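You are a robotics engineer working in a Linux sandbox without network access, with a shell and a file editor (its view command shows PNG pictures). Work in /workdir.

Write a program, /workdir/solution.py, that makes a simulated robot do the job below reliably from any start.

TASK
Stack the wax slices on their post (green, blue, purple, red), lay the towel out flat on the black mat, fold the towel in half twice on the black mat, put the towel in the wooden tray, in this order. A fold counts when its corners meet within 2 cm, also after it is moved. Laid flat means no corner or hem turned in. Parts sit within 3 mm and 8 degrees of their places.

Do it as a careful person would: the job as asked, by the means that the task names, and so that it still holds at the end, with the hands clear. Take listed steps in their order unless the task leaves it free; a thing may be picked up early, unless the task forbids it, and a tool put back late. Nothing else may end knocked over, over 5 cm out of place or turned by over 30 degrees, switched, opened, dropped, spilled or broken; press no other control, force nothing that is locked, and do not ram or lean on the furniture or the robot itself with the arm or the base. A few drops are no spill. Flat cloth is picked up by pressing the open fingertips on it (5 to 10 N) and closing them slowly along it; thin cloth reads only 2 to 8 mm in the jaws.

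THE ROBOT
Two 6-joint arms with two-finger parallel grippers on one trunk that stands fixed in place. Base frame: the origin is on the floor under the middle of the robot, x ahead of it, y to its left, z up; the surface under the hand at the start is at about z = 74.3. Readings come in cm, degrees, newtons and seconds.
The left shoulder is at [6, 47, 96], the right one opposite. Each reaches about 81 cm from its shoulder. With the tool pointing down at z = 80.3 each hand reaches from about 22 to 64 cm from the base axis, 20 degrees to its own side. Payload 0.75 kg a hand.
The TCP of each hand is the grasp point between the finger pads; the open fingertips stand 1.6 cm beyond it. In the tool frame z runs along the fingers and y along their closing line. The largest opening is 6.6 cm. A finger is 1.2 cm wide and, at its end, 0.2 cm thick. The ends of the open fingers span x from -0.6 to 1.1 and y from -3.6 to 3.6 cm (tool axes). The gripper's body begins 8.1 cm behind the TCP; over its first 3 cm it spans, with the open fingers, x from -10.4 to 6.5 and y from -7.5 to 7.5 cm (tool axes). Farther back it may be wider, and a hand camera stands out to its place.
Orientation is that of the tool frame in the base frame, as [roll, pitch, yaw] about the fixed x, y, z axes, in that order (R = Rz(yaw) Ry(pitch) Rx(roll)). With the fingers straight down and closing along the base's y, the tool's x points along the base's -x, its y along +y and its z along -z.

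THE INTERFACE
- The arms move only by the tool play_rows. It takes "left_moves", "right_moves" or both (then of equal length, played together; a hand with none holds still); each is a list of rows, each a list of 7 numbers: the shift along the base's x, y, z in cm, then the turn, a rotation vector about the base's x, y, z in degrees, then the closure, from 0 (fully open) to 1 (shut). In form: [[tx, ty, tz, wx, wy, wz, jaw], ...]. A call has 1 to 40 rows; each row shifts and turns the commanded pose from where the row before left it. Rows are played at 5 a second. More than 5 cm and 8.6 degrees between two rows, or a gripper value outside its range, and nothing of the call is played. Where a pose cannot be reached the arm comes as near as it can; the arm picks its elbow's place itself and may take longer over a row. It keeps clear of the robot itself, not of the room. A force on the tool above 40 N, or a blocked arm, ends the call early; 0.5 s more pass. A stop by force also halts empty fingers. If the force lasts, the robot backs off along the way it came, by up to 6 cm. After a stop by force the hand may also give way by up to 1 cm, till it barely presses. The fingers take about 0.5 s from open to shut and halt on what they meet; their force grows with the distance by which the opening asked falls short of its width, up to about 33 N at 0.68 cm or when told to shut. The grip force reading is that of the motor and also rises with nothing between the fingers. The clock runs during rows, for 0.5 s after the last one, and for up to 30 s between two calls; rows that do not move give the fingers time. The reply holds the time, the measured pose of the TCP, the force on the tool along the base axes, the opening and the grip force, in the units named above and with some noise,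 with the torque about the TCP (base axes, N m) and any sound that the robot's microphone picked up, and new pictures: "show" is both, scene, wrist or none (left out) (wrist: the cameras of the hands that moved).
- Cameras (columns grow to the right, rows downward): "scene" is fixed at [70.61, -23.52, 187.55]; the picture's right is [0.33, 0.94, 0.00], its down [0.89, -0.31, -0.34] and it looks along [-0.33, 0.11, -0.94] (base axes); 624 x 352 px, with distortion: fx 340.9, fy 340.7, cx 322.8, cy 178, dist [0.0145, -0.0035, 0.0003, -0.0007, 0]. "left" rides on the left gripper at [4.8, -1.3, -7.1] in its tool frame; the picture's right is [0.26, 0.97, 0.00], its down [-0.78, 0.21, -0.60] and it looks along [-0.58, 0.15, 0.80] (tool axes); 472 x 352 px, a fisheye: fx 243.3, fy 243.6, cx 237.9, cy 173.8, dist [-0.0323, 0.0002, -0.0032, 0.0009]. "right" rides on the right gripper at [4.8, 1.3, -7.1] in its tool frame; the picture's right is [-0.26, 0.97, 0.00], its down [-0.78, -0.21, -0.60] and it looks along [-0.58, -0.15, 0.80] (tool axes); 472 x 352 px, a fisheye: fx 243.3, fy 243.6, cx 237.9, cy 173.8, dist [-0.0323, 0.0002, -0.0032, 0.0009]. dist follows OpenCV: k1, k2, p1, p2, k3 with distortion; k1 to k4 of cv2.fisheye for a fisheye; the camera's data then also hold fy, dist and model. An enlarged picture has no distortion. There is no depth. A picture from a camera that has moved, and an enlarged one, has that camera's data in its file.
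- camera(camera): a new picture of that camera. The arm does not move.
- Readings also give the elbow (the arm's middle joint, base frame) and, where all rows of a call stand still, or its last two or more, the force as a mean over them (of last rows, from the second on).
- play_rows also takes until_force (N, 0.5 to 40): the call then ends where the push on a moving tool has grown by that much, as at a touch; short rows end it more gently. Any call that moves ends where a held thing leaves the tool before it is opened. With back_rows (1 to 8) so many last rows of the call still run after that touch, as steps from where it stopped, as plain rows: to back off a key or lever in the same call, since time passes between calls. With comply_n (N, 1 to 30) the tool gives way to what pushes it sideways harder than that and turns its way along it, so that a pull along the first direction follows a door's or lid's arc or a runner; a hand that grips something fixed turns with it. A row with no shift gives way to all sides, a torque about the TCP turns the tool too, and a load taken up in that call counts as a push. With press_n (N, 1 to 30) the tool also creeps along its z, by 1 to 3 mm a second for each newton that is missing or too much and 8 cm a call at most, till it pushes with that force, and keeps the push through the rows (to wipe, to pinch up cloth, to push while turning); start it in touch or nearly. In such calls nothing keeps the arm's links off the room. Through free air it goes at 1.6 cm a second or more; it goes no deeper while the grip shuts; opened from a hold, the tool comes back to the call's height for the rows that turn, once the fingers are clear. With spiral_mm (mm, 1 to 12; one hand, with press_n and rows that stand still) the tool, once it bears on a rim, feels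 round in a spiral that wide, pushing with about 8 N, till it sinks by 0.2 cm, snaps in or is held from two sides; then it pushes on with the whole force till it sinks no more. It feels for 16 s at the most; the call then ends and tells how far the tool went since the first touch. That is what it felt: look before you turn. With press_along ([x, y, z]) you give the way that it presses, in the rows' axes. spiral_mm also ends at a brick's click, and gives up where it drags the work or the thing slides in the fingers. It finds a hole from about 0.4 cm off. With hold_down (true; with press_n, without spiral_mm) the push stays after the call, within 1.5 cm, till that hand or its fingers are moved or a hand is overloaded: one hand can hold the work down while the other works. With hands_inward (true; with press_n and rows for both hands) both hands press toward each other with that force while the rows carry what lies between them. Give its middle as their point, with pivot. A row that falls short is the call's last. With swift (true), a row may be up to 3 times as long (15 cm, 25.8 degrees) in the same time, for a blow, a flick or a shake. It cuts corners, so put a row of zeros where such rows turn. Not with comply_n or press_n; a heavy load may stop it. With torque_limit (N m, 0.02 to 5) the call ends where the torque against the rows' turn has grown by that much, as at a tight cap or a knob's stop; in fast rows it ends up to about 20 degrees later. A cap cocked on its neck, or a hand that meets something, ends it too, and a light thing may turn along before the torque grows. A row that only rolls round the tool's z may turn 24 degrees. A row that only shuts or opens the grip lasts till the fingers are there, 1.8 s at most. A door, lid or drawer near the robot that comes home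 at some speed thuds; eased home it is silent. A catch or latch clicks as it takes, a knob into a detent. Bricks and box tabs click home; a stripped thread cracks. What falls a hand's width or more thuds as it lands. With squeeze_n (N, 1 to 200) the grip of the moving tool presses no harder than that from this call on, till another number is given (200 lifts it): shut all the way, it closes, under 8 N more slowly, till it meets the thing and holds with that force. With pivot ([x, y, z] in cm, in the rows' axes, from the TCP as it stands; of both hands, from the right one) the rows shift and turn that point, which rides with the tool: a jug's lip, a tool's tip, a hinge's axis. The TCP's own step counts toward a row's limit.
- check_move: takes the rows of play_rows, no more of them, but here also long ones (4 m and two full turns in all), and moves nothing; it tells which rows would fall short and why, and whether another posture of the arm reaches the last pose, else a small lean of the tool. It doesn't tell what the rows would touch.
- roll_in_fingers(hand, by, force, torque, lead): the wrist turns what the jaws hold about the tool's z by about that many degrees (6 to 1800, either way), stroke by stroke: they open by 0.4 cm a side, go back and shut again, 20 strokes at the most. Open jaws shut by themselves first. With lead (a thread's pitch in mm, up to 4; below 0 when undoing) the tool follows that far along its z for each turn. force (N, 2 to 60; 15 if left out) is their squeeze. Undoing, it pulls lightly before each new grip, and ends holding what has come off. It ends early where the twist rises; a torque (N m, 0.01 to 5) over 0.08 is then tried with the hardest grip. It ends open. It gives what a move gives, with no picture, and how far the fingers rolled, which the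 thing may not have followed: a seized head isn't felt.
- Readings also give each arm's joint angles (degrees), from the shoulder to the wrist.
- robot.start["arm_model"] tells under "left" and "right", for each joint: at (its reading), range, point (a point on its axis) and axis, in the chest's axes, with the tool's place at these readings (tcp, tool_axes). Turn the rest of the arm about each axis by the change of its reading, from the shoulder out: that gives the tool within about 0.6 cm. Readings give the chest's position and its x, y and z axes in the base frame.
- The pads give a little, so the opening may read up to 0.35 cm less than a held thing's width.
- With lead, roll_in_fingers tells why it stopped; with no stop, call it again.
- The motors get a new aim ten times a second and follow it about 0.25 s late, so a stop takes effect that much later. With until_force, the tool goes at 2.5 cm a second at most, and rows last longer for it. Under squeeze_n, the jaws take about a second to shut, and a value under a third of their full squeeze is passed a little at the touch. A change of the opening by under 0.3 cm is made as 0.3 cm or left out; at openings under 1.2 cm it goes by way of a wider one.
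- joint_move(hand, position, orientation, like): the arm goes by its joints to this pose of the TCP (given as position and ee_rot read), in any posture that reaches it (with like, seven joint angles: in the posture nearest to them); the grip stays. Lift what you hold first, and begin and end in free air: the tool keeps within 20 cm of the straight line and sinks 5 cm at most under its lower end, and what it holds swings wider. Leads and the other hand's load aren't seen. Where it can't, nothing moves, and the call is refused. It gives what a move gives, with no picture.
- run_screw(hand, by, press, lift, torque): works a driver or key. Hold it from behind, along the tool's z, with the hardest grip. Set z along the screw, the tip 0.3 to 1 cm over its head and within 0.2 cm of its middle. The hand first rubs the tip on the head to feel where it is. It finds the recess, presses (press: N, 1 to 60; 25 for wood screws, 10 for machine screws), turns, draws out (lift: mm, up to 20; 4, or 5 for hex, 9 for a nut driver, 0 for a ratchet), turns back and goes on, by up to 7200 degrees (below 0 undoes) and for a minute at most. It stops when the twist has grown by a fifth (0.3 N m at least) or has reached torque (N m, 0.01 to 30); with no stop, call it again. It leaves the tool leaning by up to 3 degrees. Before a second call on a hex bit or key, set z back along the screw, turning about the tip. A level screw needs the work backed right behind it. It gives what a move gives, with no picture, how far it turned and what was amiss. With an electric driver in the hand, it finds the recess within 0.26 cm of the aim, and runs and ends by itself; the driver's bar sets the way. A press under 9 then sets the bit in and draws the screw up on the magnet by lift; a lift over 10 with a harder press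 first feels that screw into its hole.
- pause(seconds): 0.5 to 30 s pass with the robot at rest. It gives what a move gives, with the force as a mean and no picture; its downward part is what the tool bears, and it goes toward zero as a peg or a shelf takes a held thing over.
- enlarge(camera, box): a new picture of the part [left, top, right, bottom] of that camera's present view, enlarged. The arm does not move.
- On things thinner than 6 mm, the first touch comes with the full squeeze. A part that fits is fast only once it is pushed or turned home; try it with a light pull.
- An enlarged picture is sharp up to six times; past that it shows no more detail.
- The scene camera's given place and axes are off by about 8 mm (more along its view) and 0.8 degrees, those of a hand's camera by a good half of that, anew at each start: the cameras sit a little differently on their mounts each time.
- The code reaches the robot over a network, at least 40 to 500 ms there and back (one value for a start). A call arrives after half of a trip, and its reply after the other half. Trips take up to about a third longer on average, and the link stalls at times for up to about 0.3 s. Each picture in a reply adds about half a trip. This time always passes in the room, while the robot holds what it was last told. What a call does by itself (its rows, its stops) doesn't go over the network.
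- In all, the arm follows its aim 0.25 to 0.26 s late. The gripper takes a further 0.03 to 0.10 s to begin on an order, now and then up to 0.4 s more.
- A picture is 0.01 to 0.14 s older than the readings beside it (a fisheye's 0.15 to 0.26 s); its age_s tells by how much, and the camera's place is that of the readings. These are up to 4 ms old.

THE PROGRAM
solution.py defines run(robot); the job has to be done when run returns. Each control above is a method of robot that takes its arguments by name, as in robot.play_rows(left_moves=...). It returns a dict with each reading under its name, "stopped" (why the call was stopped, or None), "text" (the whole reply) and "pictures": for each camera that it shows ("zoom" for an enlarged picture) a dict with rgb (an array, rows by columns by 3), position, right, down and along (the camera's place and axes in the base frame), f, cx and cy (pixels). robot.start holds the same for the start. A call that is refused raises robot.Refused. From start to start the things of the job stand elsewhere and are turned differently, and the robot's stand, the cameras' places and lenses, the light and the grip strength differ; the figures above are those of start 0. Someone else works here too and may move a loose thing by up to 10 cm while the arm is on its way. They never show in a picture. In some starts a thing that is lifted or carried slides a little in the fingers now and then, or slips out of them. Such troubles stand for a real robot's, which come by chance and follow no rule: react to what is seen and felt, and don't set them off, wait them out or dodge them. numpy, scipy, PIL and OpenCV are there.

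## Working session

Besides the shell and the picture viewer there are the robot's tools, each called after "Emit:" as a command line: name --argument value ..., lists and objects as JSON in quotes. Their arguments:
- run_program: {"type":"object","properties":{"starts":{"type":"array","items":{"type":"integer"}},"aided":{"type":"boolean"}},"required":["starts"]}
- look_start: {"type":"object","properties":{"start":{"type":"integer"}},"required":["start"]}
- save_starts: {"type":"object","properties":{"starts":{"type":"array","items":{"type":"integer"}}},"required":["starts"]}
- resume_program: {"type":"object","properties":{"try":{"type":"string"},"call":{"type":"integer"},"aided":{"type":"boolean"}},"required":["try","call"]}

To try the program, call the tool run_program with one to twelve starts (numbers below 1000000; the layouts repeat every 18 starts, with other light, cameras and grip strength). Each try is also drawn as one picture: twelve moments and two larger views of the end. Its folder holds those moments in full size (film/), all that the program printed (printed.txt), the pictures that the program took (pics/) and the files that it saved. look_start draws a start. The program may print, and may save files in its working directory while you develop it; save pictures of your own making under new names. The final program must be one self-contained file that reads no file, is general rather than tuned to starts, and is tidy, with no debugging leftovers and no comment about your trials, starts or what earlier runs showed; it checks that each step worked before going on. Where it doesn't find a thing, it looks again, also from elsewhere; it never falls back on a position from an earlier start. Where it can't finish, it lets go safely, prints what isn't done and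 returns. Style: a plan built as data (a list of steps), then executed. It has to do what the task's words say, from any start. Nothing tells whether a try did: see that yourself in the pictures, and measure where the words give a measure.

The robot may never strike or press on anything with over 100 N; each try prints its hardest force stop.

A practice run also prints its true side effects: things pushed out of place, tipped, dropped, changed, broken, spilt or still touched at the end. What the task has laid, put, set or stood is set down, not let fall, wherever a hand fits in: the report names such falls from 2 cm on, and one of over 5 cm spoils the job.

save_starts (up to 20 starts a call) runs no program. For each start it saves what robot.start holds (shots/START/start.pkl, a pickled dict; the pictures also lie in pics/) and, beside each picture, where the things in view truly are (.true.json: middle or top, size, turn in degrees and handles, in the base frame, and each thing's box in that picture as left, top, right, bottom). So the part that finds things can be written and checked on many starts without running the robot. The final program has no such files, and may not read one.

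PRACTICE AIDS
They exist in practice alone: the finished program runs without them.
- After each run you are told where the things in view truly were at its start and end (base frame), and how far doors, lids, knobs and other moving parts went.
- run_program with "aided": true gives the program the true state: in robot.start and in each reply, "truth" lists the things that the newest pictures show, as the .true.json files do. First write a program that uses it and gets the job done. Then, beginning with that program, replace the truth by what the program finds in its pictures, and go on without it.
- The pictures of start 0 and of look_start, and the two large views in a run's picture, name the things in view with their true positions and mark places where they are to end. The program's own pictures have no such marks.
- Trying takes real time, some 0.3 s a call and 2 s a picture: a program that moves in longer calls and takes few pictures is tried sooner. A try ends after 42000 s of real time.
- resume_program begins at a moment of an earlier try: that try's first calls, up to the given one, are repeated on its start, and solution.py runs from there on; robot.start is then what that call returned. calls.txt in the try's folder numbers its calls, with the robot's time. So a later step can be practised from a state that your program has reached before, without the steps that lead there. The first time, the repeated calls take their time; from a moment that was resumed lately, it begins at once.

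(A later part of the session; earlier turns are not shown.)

Emit:
run_program --starts '[0,1,2,3,4,5,6,7,8,9,10,11]' --aided true

```text
start 0: the program ran to its end; ended at 1200 s after 686 calls; force stops 0; side effects: none; picture: runs/018_start0/film.png
truly, at the start (base frame, cm): stepped ring post middle [26.9, 22.3, 78.7], turned 158.0 degrees; wax ring slice middle [36.7, 22.1, 74.6], turned -35.0 degrees; wax ring slice middle [36.1, 31.9, 74.6], turned -65.0 degrees; wax ring slice middle [40.1, 39.3, 74.6], turned 171.0 degrees; wax ring slice middle [28.0, 38.2, 74.6], turned -97.0 degrees; towel middle [58.0, 34.2, 76.0], its own corners [[52.7, 45.3, 78.3], [48.8, 29.0, 79.6], [64.9, 23.2, 78.2], [69.0, 41.7, 74.7]], 38% lying open; black mat top [48.5, -5.0, 74.3], turned -90.0 degrees; wooden tray top [48.5, -46.0, 74.5], turned -98.0 degrees; washing tub middle [58.2, 34.2, 76.5], turned -101.0 degrees
truly, at the end (base frame, cm): stepped ring post middle [26.9, 22.3, 78.7], turned 158.0 degrees; wax ring slice middle [36.7, 22.1, 74.6], turned -35.0 degrees; wax ring slice middle [36.1, 31.9, 74.6], turned -65.0 degrees; wax ring slice middle [40.1, 39.3, 74.6], turned 171.0 degrees; wax ring slice middle [28.0, 38.2, 74.6], turned -97.0 degrees; towel middle [37.4, -1.5, 75.6], its own corners [[30.9, 6.6, 75.1], [31.0, 7.2, 74.6], [31.7, 6.8, 76.7], [31.9, 7.3, 75.2]], 27% lying open; black mat top [48.5, -5.0, 74.3], turned -90.0 degrees; wooden tray top [48.5, -46.0, 74.5], turned -98.0 degrees; wooden tray middle [48.5, -46.0, 75.2], turned -98.0 degrees; red tape gun middle [44.9, 78.5, 76.9], turned 10.0 degrees

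start 1: the program ran to its end; ended at 1274 s after 718 calls; force stops 0; side effects: none; picture: runs/018_start1/film.png
truly, at the start (base frame, cm): stepped ring post middle [40.6, 28.2, 78.7], turned 93.0 degrees; wax ring slice middle [38.7, 52.4, 74.6], turned 159.0 degrees; wax ring slice middle [34.0, 38.8, 74.6], turned -140.0 degrees; wax ring slice middle [35.9, 46.5, 74.6], turned 55.0 degrees; wax ring slice middle [42.6, 42.0, 74.6], turned 164.0 degrees; towel middle [65.2, 38.6, 76.0], its own corners [[54.7, 45.0, 78.3], [60.4, 29.2, 79.6], [77.0, 33.1, 78.2], [70.4, 50.8, 74.7]], 38% lying open; black mat top [53.5, 0.0, 74.3], turned -90.0 degrees; wooden tray top [47.7, -40.9, 74.5], turned -100.0 degrees
truly, at the end (base frame, cm): stepped ring post middle [40.6, 28.2, 78.7], turned 93.0 degrees; wax ring slice middle [38.7, 52.4, 74.6], turned 159.0 degrees; wax ring slice middle [34.0, 38.8, 74.6], turned -140.0 degrees; wax ring slice middle [35.9, 46.5, 74.6], turned 55.0 degrees; wax ring slice middle [42.6, 42.0, 74.6], turned 164.0 degrees; towel middle [50.1, -2.3, 74.6], its own corners [[35.9, -20.9, 74.6], [63.3, -20.8, 74.6], [64.1, 14.6, 74.7], [36.1, 14.8, 74.6]], 100% lying open; black mat top [53.5, 0.0, 74.3], turned -90.0 degrees; wooden tray top [47.7, -41.0, 74.5], turned -100.0 degrees; wooden tray middle [47.7, -41.0, 75.2], turned -100.0 degrees; red tape gun middle [49.9, 83.5, 76.9], turned 10.0 degrees

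start 2: the program ran to its end; ended at 1289 s after 707 calls; force stops 0; side effects: none; picture: runs/018_start2/film.png
truly, at the start (base frame, cm): stepped ring post middle [38.9, 26.3, 78.7], turned 0.0 degrees; wax ring slice middle [45.3, 42.4, 74.6], turned 171.0 degrees; wax ring slice middle [39.1, 48.8, 74.6], turned 129.0 degrees; wax ring slice middle [30.4, 25.7, 74.6], turned -126.0 degrees; wax ring slice middle [39.8, 34.8, 74.6], turned 164.0 degrees; towel middle [62.5, 30.8, 76.0], its own corners [[55.5, 40.9, 78.3], [54.2, 24.2, 79.6], [70.9, 20.9, 78.2], [72.3, 39.8, 74.7]], 38% lying open; black mat top [53.5, -5.0, 74.3], turned -90.0 degrees; wooden tray top [50.4, -45.8, 74.5], turned -95.0 degrees
truly, at the end (base frame, cm): stepped ring post middle [38.9, 26.3, 78.7], turned 0.0 degrees; wax ring slice middle [45.3, 42.4, 74.6], turned 171.0 degrees; wax ring slice middle [39.1, 48.8, 74.6], turned 129.0 degrees; wax ring slice middle [30.4, 25.7, 74.6], turned -126.0 degrees; wax ring slice middle [39.8, 34.8, 74.6], turned 164.0 degrees; towel middle [48.7, -6.4, 74.6], its own corners [[34.2, 12.3, 74.6], [61.7, 11.5, 75.7], [62.7, -23.9, 74.9], [34.8, -23.5, 74.6]], 100% lying open; black mat top [53.5, -5.0, 74.3], turned -90.0 degrees; wooden tray top [50.4, -46.3, 74.5], turned -95.0 degrees; wooden tray middle [50.4, -46.3, 75.2], turned -95.0 degrees; red tape gun middle [49.9, 78.5, 76.9], turned 10.0 degrees

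start 3: the program ran to its end; ended at 1161 s after 717 calls; force stops 0; side effects: none; picture: runs/018_start3/film.png
truly, at the start (base frame, cm): stepped ring post middle [32.0, 20.3, 78.7], turned -123.0 degrees; wax ring slice middle [38.8, 35.0, 74.6], turned -143.0 degrees; wax ring slice middle [27.4, 40.8, 74.6], turned -116.0 degrees; wax ring slice middle [30.6, 34.8, 74.6], turned -62.0 degrees; wax ring slice middle [34.6, 29.0, 74.6], turned 113.0 degrees; towel middle [55.2, 28.1, 76.0], its own corners [[49.0, 38.8, 78.3], [46.4, 22.2, 79.6], [62.8, 17.6, 78.2], [65.6, 36.4, 74.7]], 38% lying open; black mat top [48.5, -10.0, 74.3], turned -90.0 degrees; wooden tray top [40.7, -48.4, 74.5], turned -76.0 degrees; washing tub middle [55.4, 28.1, 76.5], turned -97.0 degrees
truly, at the end (base frame, cm): stepped ring post middle [32.0, 20.3, 78.7], turned -123.0 degrees; wax ring slice middle [38.8, 35.0, 74.6], turned -143.0 degrees; wax ring slice middle [27.4, 40.8, 74.6], turned -116.0 degrees; wax ring slice middle [30.6, 34.8, 74.6], turned -62.0 degrees; wax ring slice middle [34.6, 29.0, 74.6], turned 113.0 degrees; towel middle [43.9, -9.8, 74.6], its own corners [[56.8, 9.4, 74.6], [30.1, 8.2, 74.6], [31.0, -27.9, 74.6], [58.6, -26.2, 75.4]], 100% lying open; black mat top [48.5, -10.0, 74.3], turned -90.0 degrees; wooden tray top [40.9, -48.7, 74.5], turned -76.0 degrees; wooden tray middle [40.9, -48.7, 75.2], turned -76.0 degrees; red tape gun middle [44.9, 73.5, 76.9], turned 10.0 degrees

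start 4: the program ran to its end; ended at 1242 s after 627 calls; force stops 0; side effects: tw towel is still touched; picture: runs/018_start4/film.png
truly, at the start (base frame, cm): stepped ring post middle [40.0, 40.4, 78.7], turned -20.0 degrees; wax ring slice middle [43.8, 26.2, 74.6], turned 172.0 degrees; wax ring slice middle [38.8, 30.9, 74.6], turned 81.0 degrees; wax ring slice middle [45.0, 51.4, 74.6], turned 156.0 degrees; wax ring slice middle [36.3, 51.6, 74.6], turned -17.0 degrees; towel middle [61.9, 37.8, 76.0], its own corners [[57.5, 49.3, 78.3], [52.3, 33.4, 79.6], [67.8, 26.2, 78.2], [73.5, 44.3, 74.7]], 38% lying open; black mat top [53.5, 0.0, 74.3], turned -90.0 degrees; wooden tray top [46.9, -40.7, 74.5], turned -82.0 degrees; washing tub middle [62.1, 37.8, 76.5], turned -106.0 degrees
truly, at the end (base frame, cm): stepped ring post middle [40.0, 40.4, 78.7], turned -20.0 degrees; wax ring slice middle [43.8, 26.2, 74.6], turned 172.0 degrees; wax ring slice middle [38.8, 30.9, 74.6], turned 81.0 degrees; wax ring slice middle [45.0, 51.4, 74.6], turned 156.0 degrees; wax ring slice middle [36.3, 51.6, 74.6], turned -17.0 degrees; towel middle [54.3, -10.0, 79.8], its own corners [[53.5, 4.4, 75.8], [49.5, 1.1, 75.1], [46.5, -19.7, 80.8], [53.2, -16.0, 74.6]], 27% lying open; black mat top [53.5, 0.0, 74.3], turned -90.0 degrees; wooden tray top [46.9, -40.7, 74.5], turned -82.0 degrees; wooden tray middle [46.9, -40.7, 75.2], turned -82.0 degrees; washing tub middle [61.5, 38.4, 76.5], turned -106.0 degrees

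start 5: the program ran to its end; ended at 1156 s after 588 calls; force stops 0; side effects: none; picture: runs/018_start5/film.png
truly, at the start (base frame, cm): stepped ring post middle [41.0, 26.3, 78.7], turned -98.0 degrees; wax ring slice middle [41.2, 39.4, 74.6], turned 124.0 degrees; wax ring slice middle [35.3, 46.8, 74.6], turned -45.0 degrees; wax ring slice middle [32.5, 24.1, 74.6], turned -74.0 degrees; wax ring slice middle [34.5, 34.7, 74.6], turned -5.0 degrees; towel middle [61.3, 33.6, 76.0], its own corners [[52.9, 42.6, 78.3], [54.1, 25.9, 79.6], [71.1, 25.1, 78.2], [69.7, 44.0, 74.7]], 38% lying open; black mat top [53.5, -5.0, 74.3], turned -90.0 degrees; wooden tray top [45.5, -45.1, 74.5], turned -105.0 degrees; washing tub middle [61.5, 33.7, 76.5], turned -84.0 degrees
truly, at the end (base frame, cm): stepped ring post middle [41.0, 26.3, 78.7], turned -98.0 degrees; wax ring slice middle [41.2, 39.4, 74.6], turned 124.0 degrees; wax ring slice middle [35.3, 46.8, 74.6], turned -45.0 degrees; wax ring slice middle [32.5, 24.1, 74.6], turned -74.0 degrees; wax ring slice middle [34.5, 34.7, 74.6], turned -5.0 degrees; towel middle [48.8, -7.0, 74.6], its own corners [[34.2, 11.2, 74.6], [61.3, 11.1, 76.2], [63.4, -24.1, 74.9], [35.6, -25.0, 74.6]], 100% lying open; black mat top [53.5, -5.0, 74.3], turned -90.0 degrees; wooden tray top [45.4, -45.7, 74.5], turned -104.0 degrees; wooden tray middle [45.4, -45.7, 75.2], turned -104.0 degrees; red tape gun middle [49.9, 78.5, 76.9], turned 10.0 degrees

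start 6: the program ran to its end; ended at 1271 s after 719 calls; force stops 0; side effects: none; picture: runs/018_start6/film.png
truly, at the start (base frame, cm): stepped ring post middle [34.8, 27.1, 78.7], turned -86.0 degrees; wax ring slice middle [38.7, 43.4, 74.6], turned 118.0 degrees; wax ring slice middle [30.4, 45.9, 74.6], turned -50.0 degrees; wax ring slice middle [38.3, 37.3, 74.6], turned 42.0 degrees; wax ring slice middle [26.5, 22.1, 74.6], turned 29.0 degrees; towel middle [54.8, 32.9, 76.0], its own corners [[47.0, 42.4, 78.3], [47.1, 25.6, 79.6], [64.0, 23.7, 78.2], [63.8, 42.7, 74.7]], 38% lying open; black mat top [48.5, -5.0, 74.3], turned -90.0 degrees; wooden tray top [46.3, -43.2, 74.5], turned -86.0 degrees; washing tub middle [55.0, 32.9, 76.5], turned -88.0 degrees
truly, at the end (base frame, cm): stepped ring post middle [34.8, 27.1, 78.7], turned -86.0 degrees; wax ring slice middle [38.7, 43.4, 74.6], turned 118.0 degrees; wax ring slice middle [30.4, 45.9, 74.6], turned -50.0 degrees; wax ring slice middle [38.3, 37.3, 74.6], turned 42.0 degrees; wax ring slice middle [26.5, 22.1, 74.6], turned 29.0 degrees; towel middle [43.2, -6.7, 74.6], its own corners [[57.3, -25.1, 75.0], [29.8, -25.0, 74.6], [29.5, 10.9, 74.6], [57.2, 10.8, 74.9]], 100% lying open; black mat top [48.5, -5.0, 74.3], turned -90.0 degrees; wooden tray top [46.3, -43.5, 74.5], turned -86.0 degrees; wooden tray middle [46.3, -43.5, 75.2], turned -86.0 degrees; red tape gun middle [44.9, 78.5, 76.9], turned 10.0 degrees

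start 7: the program ran to its end; ended at 1128 s after 708 calls; force stops 2, the hardest at 40 N; side effects: none; picture: runs/018_start7/film.png
truly, at the start (base frame, cm): stepped ring post middle [28.7, 19.0, 78.7], turned -78.0 degrees; wax ring slice middle [34.4, 41.5, 74.6], turned 149.0 degrees; wax ring slice middle [37.3, 30.6, 74.6], turned -170.0 degrees; wax ring slice middle [31.5, 33.7, 74.6], turned -9.0 degrees; wax ring slice middle [39.8, 22.0, 74.6], turned -68.0 degrees; towel middle [56.2, 27.8, 76.0], its own corners [[50.4, 38.6, 78.3], [47.3, 22.1, 79.6], [63.6, 17.0, 78.2], [66.9, 35.7, 74.7]], 38% lying open; black mat top [48.5, -10.0, 74.3], turned -90.0 degrees; wooden tray top [53.3, -49.6, 74.5], turned -71.0 degrees; washing tub middle [56.4, 27.8, 76.5], turned -99.0 degrees; red tape gun middle [44.9, 73.5, 76.9], turned 10.0 degrees
truly, at the end (base frame, cm): stepped ring post middle [28.7, 19.0, 78.7], turned -78.0 degrees; wax ring slice middle [34.4, 41.5, 74.6], turned 149.0 degrees; wax ring slice middle [37.3, 30.6, 74.6], turned -170.0 degrees; wax ring slice middle [31.5, 33.7, 74.6], turned -9.0 degrees; wax ring slice middle [39.8, 22.0, 74.6], turned -68.0 degrees; towel middle [43.3, -9.9, 74.6], its own corners [[57.4, -28.7, 75.2], [30.3, -28.0, 74.7], [29.5, 7.4, 74.9], [56.8, 6.9, 75.0]], 100% lying open; black mat top [48.5, -10.0, 74.3], turned -90.0 degrees; wooden tray top [53.4, -50.0, 74.5], turned -71.0 degrees; red tape gun middle [44.9, 73.5, 76.9], turned 10.0 degrees; wooden tray middle [53.4, -50.0, 75.2], turned -71.0 degrees
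truly, parts that move: white carton right wall turns from 90 (shut) to 0 (open) degrees: 2 at the start, 2 to 2 on the way, 2 at the end

start 8: the program ran to its end; ended at 1279 s after 848 calls; force stops 1, the hardest at 40 N; side effects: none; picture: runs/018_start8/film.png
truly, at the start (base frame, cm): stepped ring post middle [34.1, 28.8, 78.7], turned -85.0 degrees; wax ring slice middle [28.9, 42.5, 74.6], turned 179.0 degrees; wax ring slice middle [38.4, 51.4, 74.6], turned 84.0 degrees; wax ring slice middle [34.7, 40.7, 74.6], turned -142.0 degrees; wax ring slice middle [30.6, 50.2, 74.6], turned 107.0 degrees; towel middle [54.2, 36.4, 76.0], its own corners [[45.7, 45.3, 78.3], [47.1, 28.6, 79.6], [64.2, 28.0, 78.2], [62.4, 46.9, 74.7]], 38% lying open; black mat top [48.5, 0.0, 74.3], turned -90.0 degrees; wooden tray top [43.8, -38.3, 74.5], turned -90.0 degrees; washing tub middle [54.4, 36.4, 76.5], turned -83.0 degrees
truly, at the end (base frame, cm): stepped ring post middle [34.1, 28.8, 78.7], turned -85.0 degrees; wax ring slice middle [28.9, 42.5, 74.6], turned 179.0 degrees; wax ring slice middle [38.4, 51.4, 74.6], turned 84.0 degrees; wax ring slice middle [34.7, 40.7, 74.6], turned -142.0 degrees; wax ring slice middle [30.6, 50.2, 74.6], turned 107.0 degrees; towel middle [44.2, -2.4, 74.6], its own corners [[30.4, -20.8, 74.6], [58.4, -20.1, 75.1], [57.5, 15.5, 74.6], [29.8, 14.5, 75.1]], 100% lying open; black mat top [48.5, 0.0, 74.3], turned -90.0 degrees; wooden tray top [43.9, -38.9, 74.5], turned -89.0 degrees; wooden tray middle [43.9, -38.9, 75.2], turned -89.0 degrees; red tape gun middle [44.9, 83.5, 76.9], turned 10.0 degrees; washing tub middle [54.4, 36.4, 76.5], turned -83.0 degrees

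start 9: the program ran to its end; ended at 1157 s after 696 calls; force stops 0; side effects: none; picture: runs/018_start9/film.png
truly, at the start (base frame, cm): stepped ring post middle [30.8, 18.9, 78.7], turned -132.0 degrees; wax ring slice middle [38.1, 30.1, 74.6], turned -156.0 degrees; wax ring slice middle [30.9, 28.8, 74.6], turned 58.0 degrees; wax ring slice middle [34.5, 39.4, 74.6], turned 14.0 degrees; wax ring slice middle [27.7, 34.8, 74.6], turned 117.0 degrees; towel middle [55.3, 30.0, 76.0], its own corners [[49.2, 40.7, 78.3], [46.4, 24.2, 79.6], [62.8, 19.4, 78.2], [65.8, 38.1, 74.7]], 38% lying open; black mat top [48.5, -10.0, 74.3], turned -90.0 degrees; wooden tray top [46.7, -50.5, 74.5], turned -104.0 degrees; washing tub middle [55.5, 30.0, 76.5], turned -98.0 degrees
truly, at the end (base frame, cm): stepped ring post middle [30.8, 18.9, 78.7], turned -132.0 degrees; wax ring slice middle [38.1, 30.1, 74.6], turned -156.0 degrees; wax ring slice middle [30.9, 28.8, 74.6], turned 58.0 degrees; wax ring slice middle [34.5, 39.4, 74.6], turned 14.0 degrees; wax ring slice middle [27.7, 34.8, 74.6], turned 117.0 degrees; towel middle [45.0, -7.7, 74.6], its own corners [[58.4, -26.9, 74.7], [30.8, -25.0, 75.7], [32.5, 10.6, 74.6], [60.3, 8.6, 74.6]], 100% lying open; black mat top [48.5, -10.0, 74.3], turned -90.0 degrees; wooden tray top [46.6, -50.7, 74.5], turned -104.0 degrees; red tape gun middle [44.9, 73.5, 76.9], turned 10.0 degrees; wooden tray middle [46.6, -50.7, 75.2], turned -104.0 degrees
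truly, parts that move: white carton right bottom flap turns from 90 (shut) to 0 (open) degrees: -0 at the start, -0 to -0 on the way, -0 at the end; white carton right wall turns from 90 (shut) to 0 (open) degrees: 2 at the start, 2 to 2 on the way, 2 at the end

start 10: the program ran to its end; ended at 1589 s after 767 calls; force stops 2, the hardest at 40 N; side effects: tw towel is still touched; picture: runs/018_start10/film.png
truly, at the start (base frame, cm): stepped ring post middle [29.3, 25.4, 78.7], turned -85.0 degrees; wax ring slice middle [38.6, 33.2, 74.6], turned 136.0 degrees; wax ring slice middle [34.9, 17.5, 74.6], turned -54.0 degrees; wax ring slice middle [29.0, 41.6, 74.6], turned 6.0 degrees; wax ring slice middle [29.2, 33.3, 74.6], turned -96.0 degrees; towel middle [55.5, 30.4, 76.0], its own corners [[51.7, 42.1, 78.3], [45.6, 26.5, 79.6], [60.7, 18.5, 78.2], [67.4, 36.2, 74.7]], 38% lying open; black mat top [48.5, -10.0, 74.3], turned -90.0 degrees; wooden tray top [40.3, -49.1, 74.5], turned -82.0 degrees; washing tub middle [55.6, 30.3, 76.5], turned -109.0 degrees
truly, at the end (base frame, cm): stepped ring post middle [29.3, 25.4, 78.7], turned -85.0 degrees; wax ring slice middle [38.6, 33.2, 74.6], turned 136.0 degrees; wax ring slice middle [34.9, 17.5, 74.6], turned -54.0 degrees; wax ring slice middle [29.0, 41.6, 74.6], turned 6.0 degrees; wax ring slice middle [29.2, 33.3, 74.6], turned -96.0 degrees; towel middle [47.5, -15.2, 75.2], its own corners [[48.6, -32.1, 75.6], [42.5, -31.1, 78.3], [34.2, -0.9, 76.6], [59.0, -0.4, 75.6]], 74% lying open; black mat top [48.5, -10.0, 74.3], turned -90.0 degrees; wooden tray top [40.3, -49.1, 74.5], turned -82.0 degrees; wooden tray middle [40.3, -49.1, 75.2], turned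 -82.0 degrees; washing tub middle [54.3, 30.4, 76.5], turned -111.0 degrees
truly, parts that move: white carton right bottom flap turns from 90 (shut) to 0 (open) degrees: -0 at the start, -0 to -0 on the way, -0 at the end

start 11: the program ran to its end; ended at 1115 s after 709 calls; force stops 0; side effects: none; picture: runs/018_start11/film.png
truly, at the start (base frame, cm): stepped ring post middle [45.0, 28.4, 78.7], turned -83.0 degrees; wax ring slice middle [49.3, 47.6, 74.6], turned 131.0 degrees; wax ring slice middle [41.1, 38.4, 74.6], turned 164.0 degrees; wax ring slice middle [38.9, 48.8, 74.6], turned 139.0 degrees; wax ring slice middle [46.8, 40.9, 74.6], turned -125.0 degrees; towel middle [67.8, 37.3, 76.0], its own corners [[59.1, 45.9, 78.3], [60.8, 29.3, 79.6], [77.9, 29.1, 78.2], [75.7, 47.9, 74.7]], 38% lying open; black mat top [58.5, 0.0, 74.3], turned -90.0 degrees; wooden tray top [56.5, -41.0, 74.5], turned -77.0 degrees
truly, at the end (base frame, cm): stepped ring post middle [45.0, 28.4, 78.7], turned -83.0 degrees; wax ring slice middle [49.3, 47.6, 74.6], turned 131.0 degrees; wax ring slice middle [41.1, 38.4, 74.6], turned 164.0 degrees; wax ring slice middle [38.9, 48.8, 74.6], turned 139.0 degrees; wax ring slice middle [46.8, 40.9, 74.6], turned -125.0 degrees; towel middle [46.1, -3.1, 75.0], its own corners [[40.0, 14.3, 75.3], [39.9, 15.6, 74.6], [39.7, -20.1, 74.6], [39.4, -21.0, 75.2]], 52% lying open; black mat top [58.5, 0.0, 74.3], turned -90.0 degrees; wooden tray top [56.5, -41.3, 74.5], turned -78.0 degrees; wooden tray middle [56.5, -41.3, 75.2], turned -78.0 degrees; red tape gun middle [54.9, 83.5, 76.9], turned 10.0 degrees
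```

```bash
cd /workdir; for s in 0 1 2 3 4 5; do echo "== $s"; grep -E '^(CHECK|OFFSETS|GAP|DID.*False|[a-z])' runs/018_start$s/log.txt | grep -v 'find the\|anew' | sed 's/the towel //; s/OFFSETS [a-z_]*/     /; s/\[\[.*//' | cut -c1-130 | awk '/^GAP/{g=g" "$2" "$3; next} /^CHECK/{printf "%s %s", $0, g; g=""; if($0~/flat/) printf "\n"; next} {print}'; done
```

```text
== 0
CHECK lay out flat True 
CHECK fold once True  left 0.82 right 1.84      B-A [0.7 0.5 0.6] C-D [0.6 1.7 1.3] D-A [  1.2 -36.    0.1] max 36.5
CHECK fold again False  left 2.44      B-A [ 0.6 -0.2  0.5] C-D [ 0.8  1.1 -1.2] D-A [0.6 0.8 1.6] max 2.4
CHECK fold once False       B-A [ 0.6 -0.2  0.5] C-D [ 0.8  1.1 -1.2] D-A [0.6 0.8 1.6] max 2.4
CHECK lay out flat False 
CHECK lay out flat True 
CHECK fold once False  left 3.82 right 1.46      B-A [-0.6 -0.4  1.4] C-D [0.3 1.3 1.1] D-A [  0.8 -36.1   0. ] max 36.1
CHECK lay out flat False 
CHECK lay out flat True 
CHECK fold once True  left 0.27 right 1.0      B-A [ 0.1 -0.1  0.6] C-D [-0.2  1.   0.6] D-A [  0.7 -36.1   0. ] max 36.1
CHECK fold again False  left 2.26      B-A [ 0.1 -0.2  0.6] C-D [-0.7  1.1 -0.7] D-A [2.3 0.  2. ] max 2.3
CHECK fold once False       B-A [ 0.1 -0.2  0.6] C-D [-0.7  1.1 -0.7] D-A [2.3 0.  2. ] max 2.3
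CHECK lay out flat False 
CHECK lay out flat True 
CHECK fold once False  left 0.41 right 2.3      B-A [ 0.2 -0.3  0.6] C-D [-1.7  1.2  0.1] D-A [  3.1 -35.8  -0.1] max 35.9
CHECK lay out flat False 
CHECK lay out flat True 
CHECK fold once True  left 0.0 right 1.74      B-A [-0.1  0.1  0.6] C-D [0.5 1.5 1.2] D-A [ -1.5 -36.    0. ] max 36.1
CHECK fold again True  left 1.21      B-A [-0.1 -0.6  0.5] C-D [ 0.2  0.5 -1.5] D-A [ 0.7 -0.4  2.1] max 1.2
== 1
CHECK lay out flat True 
CHECK fold once True  left 0.86 right 1.53      B-A [0.8 0.2 0.6] C-D [0.6 1.4 0.7] D-A [  1.3 -36.    0. ] max 36.2
CHECK fold again False  left 3.14      B-A [ 1.  -0.4  0.6] C-D [ 1.   1.7 -1.5] D-A [0.9 0.6 1.9] max 3.0
CHECK fold once False       B-A [ 1.  -0.4  0.6] C-D [ 1.   1.7 -1.5] D-A [0.9 0.6 1.9] max 3.0
CHECK lay out flat False 
CHECK lay out flat True 
CHECK fold once False  left 2.88 right 1.64      B-A [ 1.5 -0.1  1.5] C-D [0.8 1.3 0.7] D-A [ -0.1 -36.1   0. ] max 36.1
CHECK lay out flat False 
CHECK lay out flat True 
CHECK fold once False  left 1.83 right 2.07      B-A [1.7 0.1 0.3] C-D [-0.2  2.   0.3] D-A [  2.2 -36.1  -0.1] max 36.2
CHECK lay out flat False 
CHECK lay out flat True 
CHECK fold once True  left 1.27 right 1.96      B-A [1.2 0.4 0.5] C-D [0.  1.9 0.7] D-A [  1.  -35.9   0. ] max 36.3
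CHECK fold again False  left 2.19      B-A [1.3 0.3 0.6] C-D [ 0.5  0.6 -1. ] D-A [1.1 0.8 2. ] max 2.1
CHECK fold once False       B-A [1.3 0.3 0.6] C-D [ 0.5  0.6 -1. ] D-A [1.1 0.8 2. ] max 2.1
CHECK lay out flat False 
CHECK lay out flat True 
== 2
CHECK lay out flat True 
CHECK fold once False  left 1.99 right 2.88      B-A [-2.5  0.1  0. ] C-D [0.4 0.9 1. ] D-A [ -0.4 -35.9   0. ] max 36.1
CHECK lay out flat False 
CHECK lay out flat True 
CHECK fold once False  left 3.02 right 2.22      B-A [-3.3  0.5  0. ] C-D [-1.6  1.5  0.1] D-A [ -2.  -36.2   0.1] max 36.7
CHECK lay out flat False 
CHECK lay out flat True 
CHECK fold once False  left 1.33 right 3.05      B-A [-0.9  0.8  0.7] C-D [-2.1  2.1  0. ] D-A [ -0.9 -35.9   0. ] max 36.7
CHECK lay out flat False 
CHECK lay out flat True 
CHECK fold once True  left 0.7 right 1.91      B-A [-1.1  0.1  0.3] C-D [-0.8  1.6  1. ] D-A [  3.1 -36.    0. ] max 36.3
CHECK fold again False  left 1.96      B-A [-1.  -0.4  0.3] C-D [ 0.   0.7 -1.2] D-A [-0.5  0.1  2.1] max 1.3
CHECK fold once False       B-A [-1.  -0.4  0.3] C-D [ 0.   0.7 -1.2] D-A [-0.5  0.1  2.1] max 1.3
CHECK lay out flat False 
CHECK lay out flat True 
CHECK fold once True  left 0.0 right 2.01      B-A [ 0.4 -0.8  0.7] C-D [-0.5  1.9  0.5] D-A [  0. -36.   0.] max 36.0
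CHECK fold again True  left 0.57      B-A [ 0.7 -0.1  0.6] C-D [-0.3  0.1 -0.7] D-A [ 0.5 -0.2  2.1] max 0.7
CHECK put in the tray True  right 0.73      B-A [ 0.4 -0.1  0.6] C-D [ 0.4  0.5 -0.6] D-A [-0.3 -0.1  1.9] max 0.7
CHECK lay out flat True 
== 3
CHECK lay out flat True 
CHECK fold once False  left 2.01 right 1.37      B-A [-1.8 -0.6  0.2] C-D [-0.7  1.   1. ] D-A [ -0.1 -36.1   0. ] max 36.1
CHECK lay out flat False 
CHECK lay out flat True 
CHECK fold once True  left 0.77 right 1.63      B-A [0.6 0.2 0.8] C-D [-0.5  1.6  0.6] D-A [ -0.2 -36.2   0. ] max 36.4
CHECK fold again True  left 1.21      B-A [0.8 0.8 0.4] C-D [-0.8 -0.3 -0.5] D-A [0.9 0.2 2. ] max 1.1
CHECK put in the tray True  right 0.9      B-A [0.3 0.7 0.5] C-D [ 0.   0.4 -0.5] D-A [ 0.1 -0.2  1.9] max 0.9
CHECK lay out flat True 
CHECK fold once False  left 0.74 right 2.1      B-A [0.7 0.1 0.7] C-D [-1.   1.9  0.4] D-A [  0.2 -36.2   0. ] max 36.3
CHECK lay out flat False 
CHECK lay out flat True 
CHECK fold once False       B-A [-3.7  2.1  0. ] C-D [-6.5  4.  -0.3] D-A [  1.2 -36.3   0. ] max 38.7
CHECK lay out flat False 
CHECK lay out flat True 
CHECK fold once False  left 0.89 right 2.08      B-A [-0.5 -0.7  0.3] C-D [-2.   0.5  0.2] D-A [  2.9 -36.    0. ] max 36.1
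CHECK lay out flat False 
CHECK lay out flat True 
CHECK fold once False  left 0.98 right 2.14      B-A [-0.7 -0.7  0.9] C-D [-2.   0.2  0.2] D-A [  0.4 -35.8   0. ] max 35.8
CHECK lay out flat False 
CHECK lay out flat True 
== 4
CHECK lay out flat True 
CHECK fold once False  left 2.38 right 2.03      B-A [1.6 0.3 1.2] C-D [0.4 1.8 0.7] D-A [ -0.5 -36.1   0.2] max 36.5
CHECK lay out flat False 
DID lay out flat False
DID lay out flat False
== 5
CHECK lay out flat True 
CHECK fold once False  left 1.02 right 4.65      B-A [0.3 0.9 0.4] C-D [0.8 2.3 0.4] D-A [ -2.  -35.9   1. ] max 36.9
CHECK lay out flat False 
CHECK lay out flat True 
CHECK fold once True  left 0.0 right 1.51      B-A [-0.5  0.2  0.5] C-D [-0.6  1.3  0.1] D-A [  0.6 -36.    0.6] max 36.2
CHECK fold again True  left 1.29      B-A [-0.1 -0.2  0.5] C-D [-0.2  0.4 -0.6] D-A [0.5 0.6 1.7] max 1.3
CHECK put in the tray True  right 1.4      B-A [0.2 0.2 0.5] C-D [ 0.3  1.  -0.5] D-A [0.4 0.2 1.7] max 1.4
CHECK lay out flat True 
CHECK fold once False  left 1.45 right 2.12      B-A [ 1.4 -0.1  0.9] C-D [0.4 2.  0.9] D-A [ -0.5 -35.9   0. ] max 35.9
CHECK lay out flat False 
CHECK lay out flat True 
CHECK fold once False  left 0.99 right 2.05      B-A [0.9 0.1 0.8] C-D [0.9 1.8 1.1] D-A [ -2.6 -35.8   0. ] max 36.1
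CHECK lay out flat False 
CHECK lay out flat True 
```

```bash
cd /workdir; for s in 6 7 8 9 10 11; do echo "== $s"; grep -E '^(CHECK|OFFSETS|GAP|DID.*False|[a-z])' runs/018_start$s/log.txt | grep -v 'find the\|anew' | sed 's/the towel //; s/OFFSETS [a-z_]*/     /; s/\[\[.*//' | cut -c1-130 | awk '/^GAP/{g=g" "$2" "$3; next} /^CHECK/{printf "%s %s", $0, g; g=""; if($0~/flat/) printf "\n"; next} {print}'; done
```

```text
== 6
CHECK lay out flat True 
CHECK fold once True  left 1.04 right 1.83      B-A [ 1.  -0.3  0.7] C-D [0.4 1.7 0.9] D-A [ -1.9 -36.    0. ] max 36.1
CHECK fold again True  left 1.61      B-A [1.5 0.4 0.6] C-D [ 0.4  0.3 -0.6] D-A [ 1.2 -0.1  1.9] max 1.6
CHECK put in the tray True  right 1.44      B-A [1.1 0.3 0.6] C-D [ 1.1  0.9 -0.5] D-A [ 0.2 -0.2  1.7] max 1.5
CHECK lay out flat True 
CHECK fold once True  left 0.59 right 1.16      B-A [0.4 0.3 0.5] C-D [0.  1.2 0.6] D-A [  0.6 -36.1   0. ] max 36.4
DID fold again False
CHECK fold once True  left 0.47 right 0.97      B-A [ 0.5 -0.2  0.6] C-D [-0.8  0.6  0.5] D-A [  1.4 -36.1   0. ] max 36.1
CHECK fold again False  left 1.8      B-A [ 0.7 -0.7  0.6] C-D [ 0.4  1.7 -1.3] D-A [ 0.3 -1.   2.3] max 1.7
CHECK fold once False       B-A [ 0.7 -0.7  0.6] C-D [ 0.4  1.7 -1.3] D-A [ 0.3 -1.   2.3] max 1.7
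CHECK lay out flat False 
CHECK lay out flat True 
CHECK fold once True  left 0.91 right 0.97      B-A [0.7 0.4 0.5] C-D [-0.5  0.8  0.6] D-A [  0.3 -35.3   0. ] max 35.7
CHECK fold again False  left 2.07      B-A [1.  0.3 0.5] C-D [ 0.2  1.2 -1.2] D-A [1.  0.6 2.1] max 2.2
CHECK fold once False       B-A [1.  0.3 0.5] C-D [ 0.2  1.2 -1.2] D-A [1.  0.6 2.1] max 2.2
CHECK lay out flat False 
CHECK lay out flat True 
== 7
CHECK lay out flat True 
DID fold once False
CHECK lay out flat True 
CHECK fold once True  left 0.97 right 1.02      B-A [-0.1 -0.9  0.4] C-D [0.2 0.9 0.9] D-A [ -1.9 -35.8  -0.3] max 35.9
CHECK fold again True  left 1.76      B-A [ 0.1 -0.5  0.6] C-D [ 0.2  0.3 -0.6] D-A [0.4 0.2 1.6] max 1.1
CHECK put in the tray True  right 1.48      B-A [0.6 0.  0.5] C-D [ 0.4  1.2 -0.7] D-A [0.5 0.1 1.6] max 1.6
CHECK lay out flat True 
CHECK fold once False  left 1.6 right 3.73      B-A [-1.6  0.3  0. ] C-D [0.4 1.7 1.1] D-A [  1.3 -36.1   0. ] max 36.5
CHECK lay out flat False 
CHECK lay out flat True 
CHECK fold once True  left 0.7 right 1.06      B-A [ 0.6 -0.1  0.9] C-D [0.3 0.9 0.7] D-A [  0.4 -35.8   0. ] max 35.8
CHECK fold again False  left 2.33      B-A [ 1.1 -1.   0.8] C-D [ 0.9  1.6 -1.6] D-A [ 0.6 -0.6  2.4] max 2.0
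CHECK fold once False       B-A [ 1.1 -1.   0.8] C-D [ 0.9  1.6 -1.6] D-A [ 0.6 -0.6  2.4] max 2.0
CHECK lay out flat False 
CHECK lay out flat True 
CHECK fold once True  left 0.94 right 1.51      B-A [ 0.6 -0.7  0.7] C-D [1.  1.1 0.6] D-A [ -0.8 -36.2  -0.1] max 36.2
CHECK fold again False  left 2.5      B-A [ 0.7 -0.7  0.7] C-D [ 1.1  1.  -1.3] D-A [0.8 0.2 2.1] max 2.2
CHECK fold once False       B-A [ 0.7 -0.7  0.7] C-D [ 1.1  1.  -1.3] D-A [0.8 0.2 2.1] max 2.2
CHECK lay out flat False 
CHECK lay out flat True 
== 8
CHECK lay out flat True 
CHECK fold once True  left 0.81 right 1.33      B-A [0.8 0.  0.6] C-D [0.5 1.3 0.6] D-A [ -4.1 -35.7   0. ] max 36.0
CHECK fold again False  left 1.86      B-A [ 1.4 -0.1  0.6] C-D [-0.4  0.1 -0.6] D-A [1.9 0.  1.8] max 1.9
CHECK fold once False       B-A [ 1.4 -0.1  0.6] C-D [-0.4  0.1 -0.6] D-A [1.9 0.  1.8] max 1.9
CHECK lay out flat False 
CHECK lay out flat True 
CHECK fold once True  left 0.0 right 1.42      B-A [0.1 0.4 0.5] C-D [-0.2  1.3  0.6] D-A [ -0.7 -35.6   0. ] max 36.0
DID fold again False
CHECK fold once True  left 0.3 right 1.04      B-A [ 0.1 -0.2  0.6] C-D [-0.8  0.6  0.5] D-A [  0.3 -36.    0. ] max 36.0
CHECK fold again False  left 1.86      B-A [ 0.3 -0.4  0.6] C-D [ 0.8  1.5 -1. ] D-A [ 0.  -0.3  2.1] max 1.7
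CHECK fold once False       B-A [ 0.3 -0.4  0.6] C-D [ 0.8  1.5 -1. ] D-A [ 0.  -0.3  2.1] max 1.7
CHECK lay out flat False 
CHECK lay out flat True 
CHECK fold once True  left 0.83 right 1.47      B-A [0.7 0.4 0.4] C-D [-0.2  1.4  1.5] D-A [ -0.2 -36.1  -0.1] max 36.5
CHECK fold again True  left 1.74      B-A [ 1.  -0.1  0.6] C-D [-0.6  1.  -1.2] D-A [1.  0.5 2.1] max 1.7
CHECK put in the tray True  right 1.57      B-A [0.9 0.  0.6] C-D [-0.1  1.1 -1.3] D-A [0.1 0.4 2.2] max 1.7
CHECK lay out flat True 
CHECK fold once True  left 0.57 right 0.89      B-A [ 0.5 -0.1  1. ] C-D [-0.2  0.9  0.6] D-A [  1.3 -35.9  -0.1] max 35.9
DID fold again False
CHECK fold once True  left 0.88 right 1.13      B-A [ 0.7 -0.4  1. ] C-D [-1.   0.3  0.3] D-A [  2.6 -35.8  -0.1] max 35.9
CHECK fold again True  left 1.46      B-A [ 0.8 -0.6  0.5] C-D [ 0.7  1.2 -0.7] D-A [ 0.1 -1.   1.9] max 1.4
CHECK put in the tray True  right 1.85      B-A [ 0.6 -0.7  0.5] C-D [ 1.   1.6 -0.6] D-A [-0.6 -1.2  1.9] max 1.9
CHECK lay out flat True 
== 9
CHECK lay out flat True 
CHECK fold once True  left 1.03 right 1.58      B-A [0.9 0.5 0.7] C-D [-0.7  1.4  0.4] D-A [  1.6 -36.1   0.7] max 36.6
CHECK fold again False  left 2.11      B-A [0.9 0.4 0.5] C-D [ 0.1  0.9 -0.9] D-A [0.6 1.1 1.5] max 2.1
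CHECK fold once False       B-A [0.9 0.4 0.5] C-D [ 0.1  0.9 -0.9] D-A [0.6 1.1 1.5] max 2.1
CHECK lay out flat False 
CHECK lay out flat True 
CHECK fold once False  left 0.0 right 2.69      B-A [-0.5 -0.2  0.6] C-D [-2.3  1.3 -0.1] D-A [  0.4 -36.1   0.3] max 36.1
CHECK lay out flat False 
CHECK lay out flat True 
CHECK fold once False  left 1.08 right 2.57      B-A [ 3.7 -0.6  4.3] C-D [7.3 2.6 1.9] D-A [  1.  -36.    0.1] max 36.0
CHECK lay out flat False 
CHECK lay out flat True 
CHECK fold once True  left 0.81 right 1.75      B-A [0.7 0.3 0.5] C-D [-0.3  1.6  1.3] D-A [  0.7 -36.2   0. ] max 36.5
CHECK fold again True  left 1.54      B-A [0.8 0.1 0.5] C-D [-0.1  1.2 -0.9] D-A [ 1.  -0.1  1.8] max 1.4
CHECK put in the tray True  right 1.33      B-A [ 0.5 -0.1  0.5] C-D [ 0.6  1.1 -0.8] D-A [ 0.2 -0.3  1.8] max 1.3
CHECK lay out flat True 
== 10
CHECK lay out flat True 
CHECK fold once False  left 2.29 right 0.95      B-A [-1.1  0.   0.9] C-D [-0.5  0.8  0.5] D-A [  0.5 -36.1   0. ] max 36.1
CHECK lay out flat False 
CHECK lay out flat True 
CHECK fold once False  left 1.19 right 3.12      B-A [-0.1  0.   1.7] C-D [-0.8  1.1  1. ] D-A [  2.9 -35.6  -0.1] max 35.7
CHECK lay out flat False 
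CHECK lay out flat True 
CHECK fold once True  left 1.76 right 1.42      B-A [-2.2  0.1  1.8] C-D [-0.5  1.4  0.4] D-A [  0.4 -35.9   0.2] max 36.1
CHECK fold again False  left 2.49      B-A [-2.4  0.   1.3] C-D [-1.1  1.7 -2. ] D-A [-0.1  0.4  3. ] max 2.4
CHECK fold once False       B-A [-2.4  0.   1.3] C-D [-1.1  1.7 -2. ] D-A [-0.1  0.4  3. ] max 2.4
CHECK lay out flat False 
DID lay out flat False
== 11
CHECK lay out flat True 
CHECK fold once True  left 1.15 right 0.15      B-A [-1.  -0.3  0.6] C-D [-0.7 -0.1  0.7] D-A [ -0.8 -35.8   0.2] max 35.9
CHECK fold again False  left 3.04      B-A [-1.5 -1.6  0.4] C-D [-0.9  2.1 -1. ] D-A [ 1.3 -1.3  1.9] max 3.1
CHECK fold once False       B-A [-1.5 -1.6  0.4] C-D [-0.9  2.1 -1. ] D-A [ 1.3 -1.3  1.9] max 3.1
CHECK lay out flat False 
CHECK lay out flat True 
CHECK fold once False  left 1.48 right 2.35      B-A [-0.5  1.2  0. ] C-D [-0.9  2.   1. ] D-A [  0.4 -35.6   0. ] max 36.8
CHECK lay out flat False 
CHECK lay out flat True 
CHECK fold once False  left 2.04 right 1.97      B-A [-1.7 -1.1  0.8] C-D [1.4 1.2 1.1] D-A [  0.  -35.9   0. ] max 35.9
CHECK lay out flat False 
CHECK lay out flat True 
CHECK fold once True  left 1.42 right 0.69      B-A [-1.3 -0.2  0.8] C-D [-0.5  0.4  0.7] D-A [  0.5 -35.8  -0.3] max 35.8
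CHECK fold again False  left 3.14      B-A [-1.5 -1.5  0.5] C-D [-0.3  1.7 -1.1] D-A [ 0.4 -0.6  1.9] max 3.1
CHECK fold once False       B-A [-1.5 -1.5  0.5] C-D [-0.3  1.7 -1.1] D-A [ 0.4 -0.6  1.9] max 3.1
CHECK lay out flat False 
CHECK lay out flat True 
CHECK fold once True  left 0.57 right 1.01      B-A [ 0.5 -0.2  0.6] C-D [-0.9  0.3  0.9] D-A [  0.1 -35.8   0. ] max 35.8
DID fold again False
CHECK fold once True  left 0.71 right 0.7      B-A [ 0.5 -0.4  0.7] C-D [-1.   0.   0.8] D-A [  0.1 -35.8   0. ] max 35.8
DID fold again False
```

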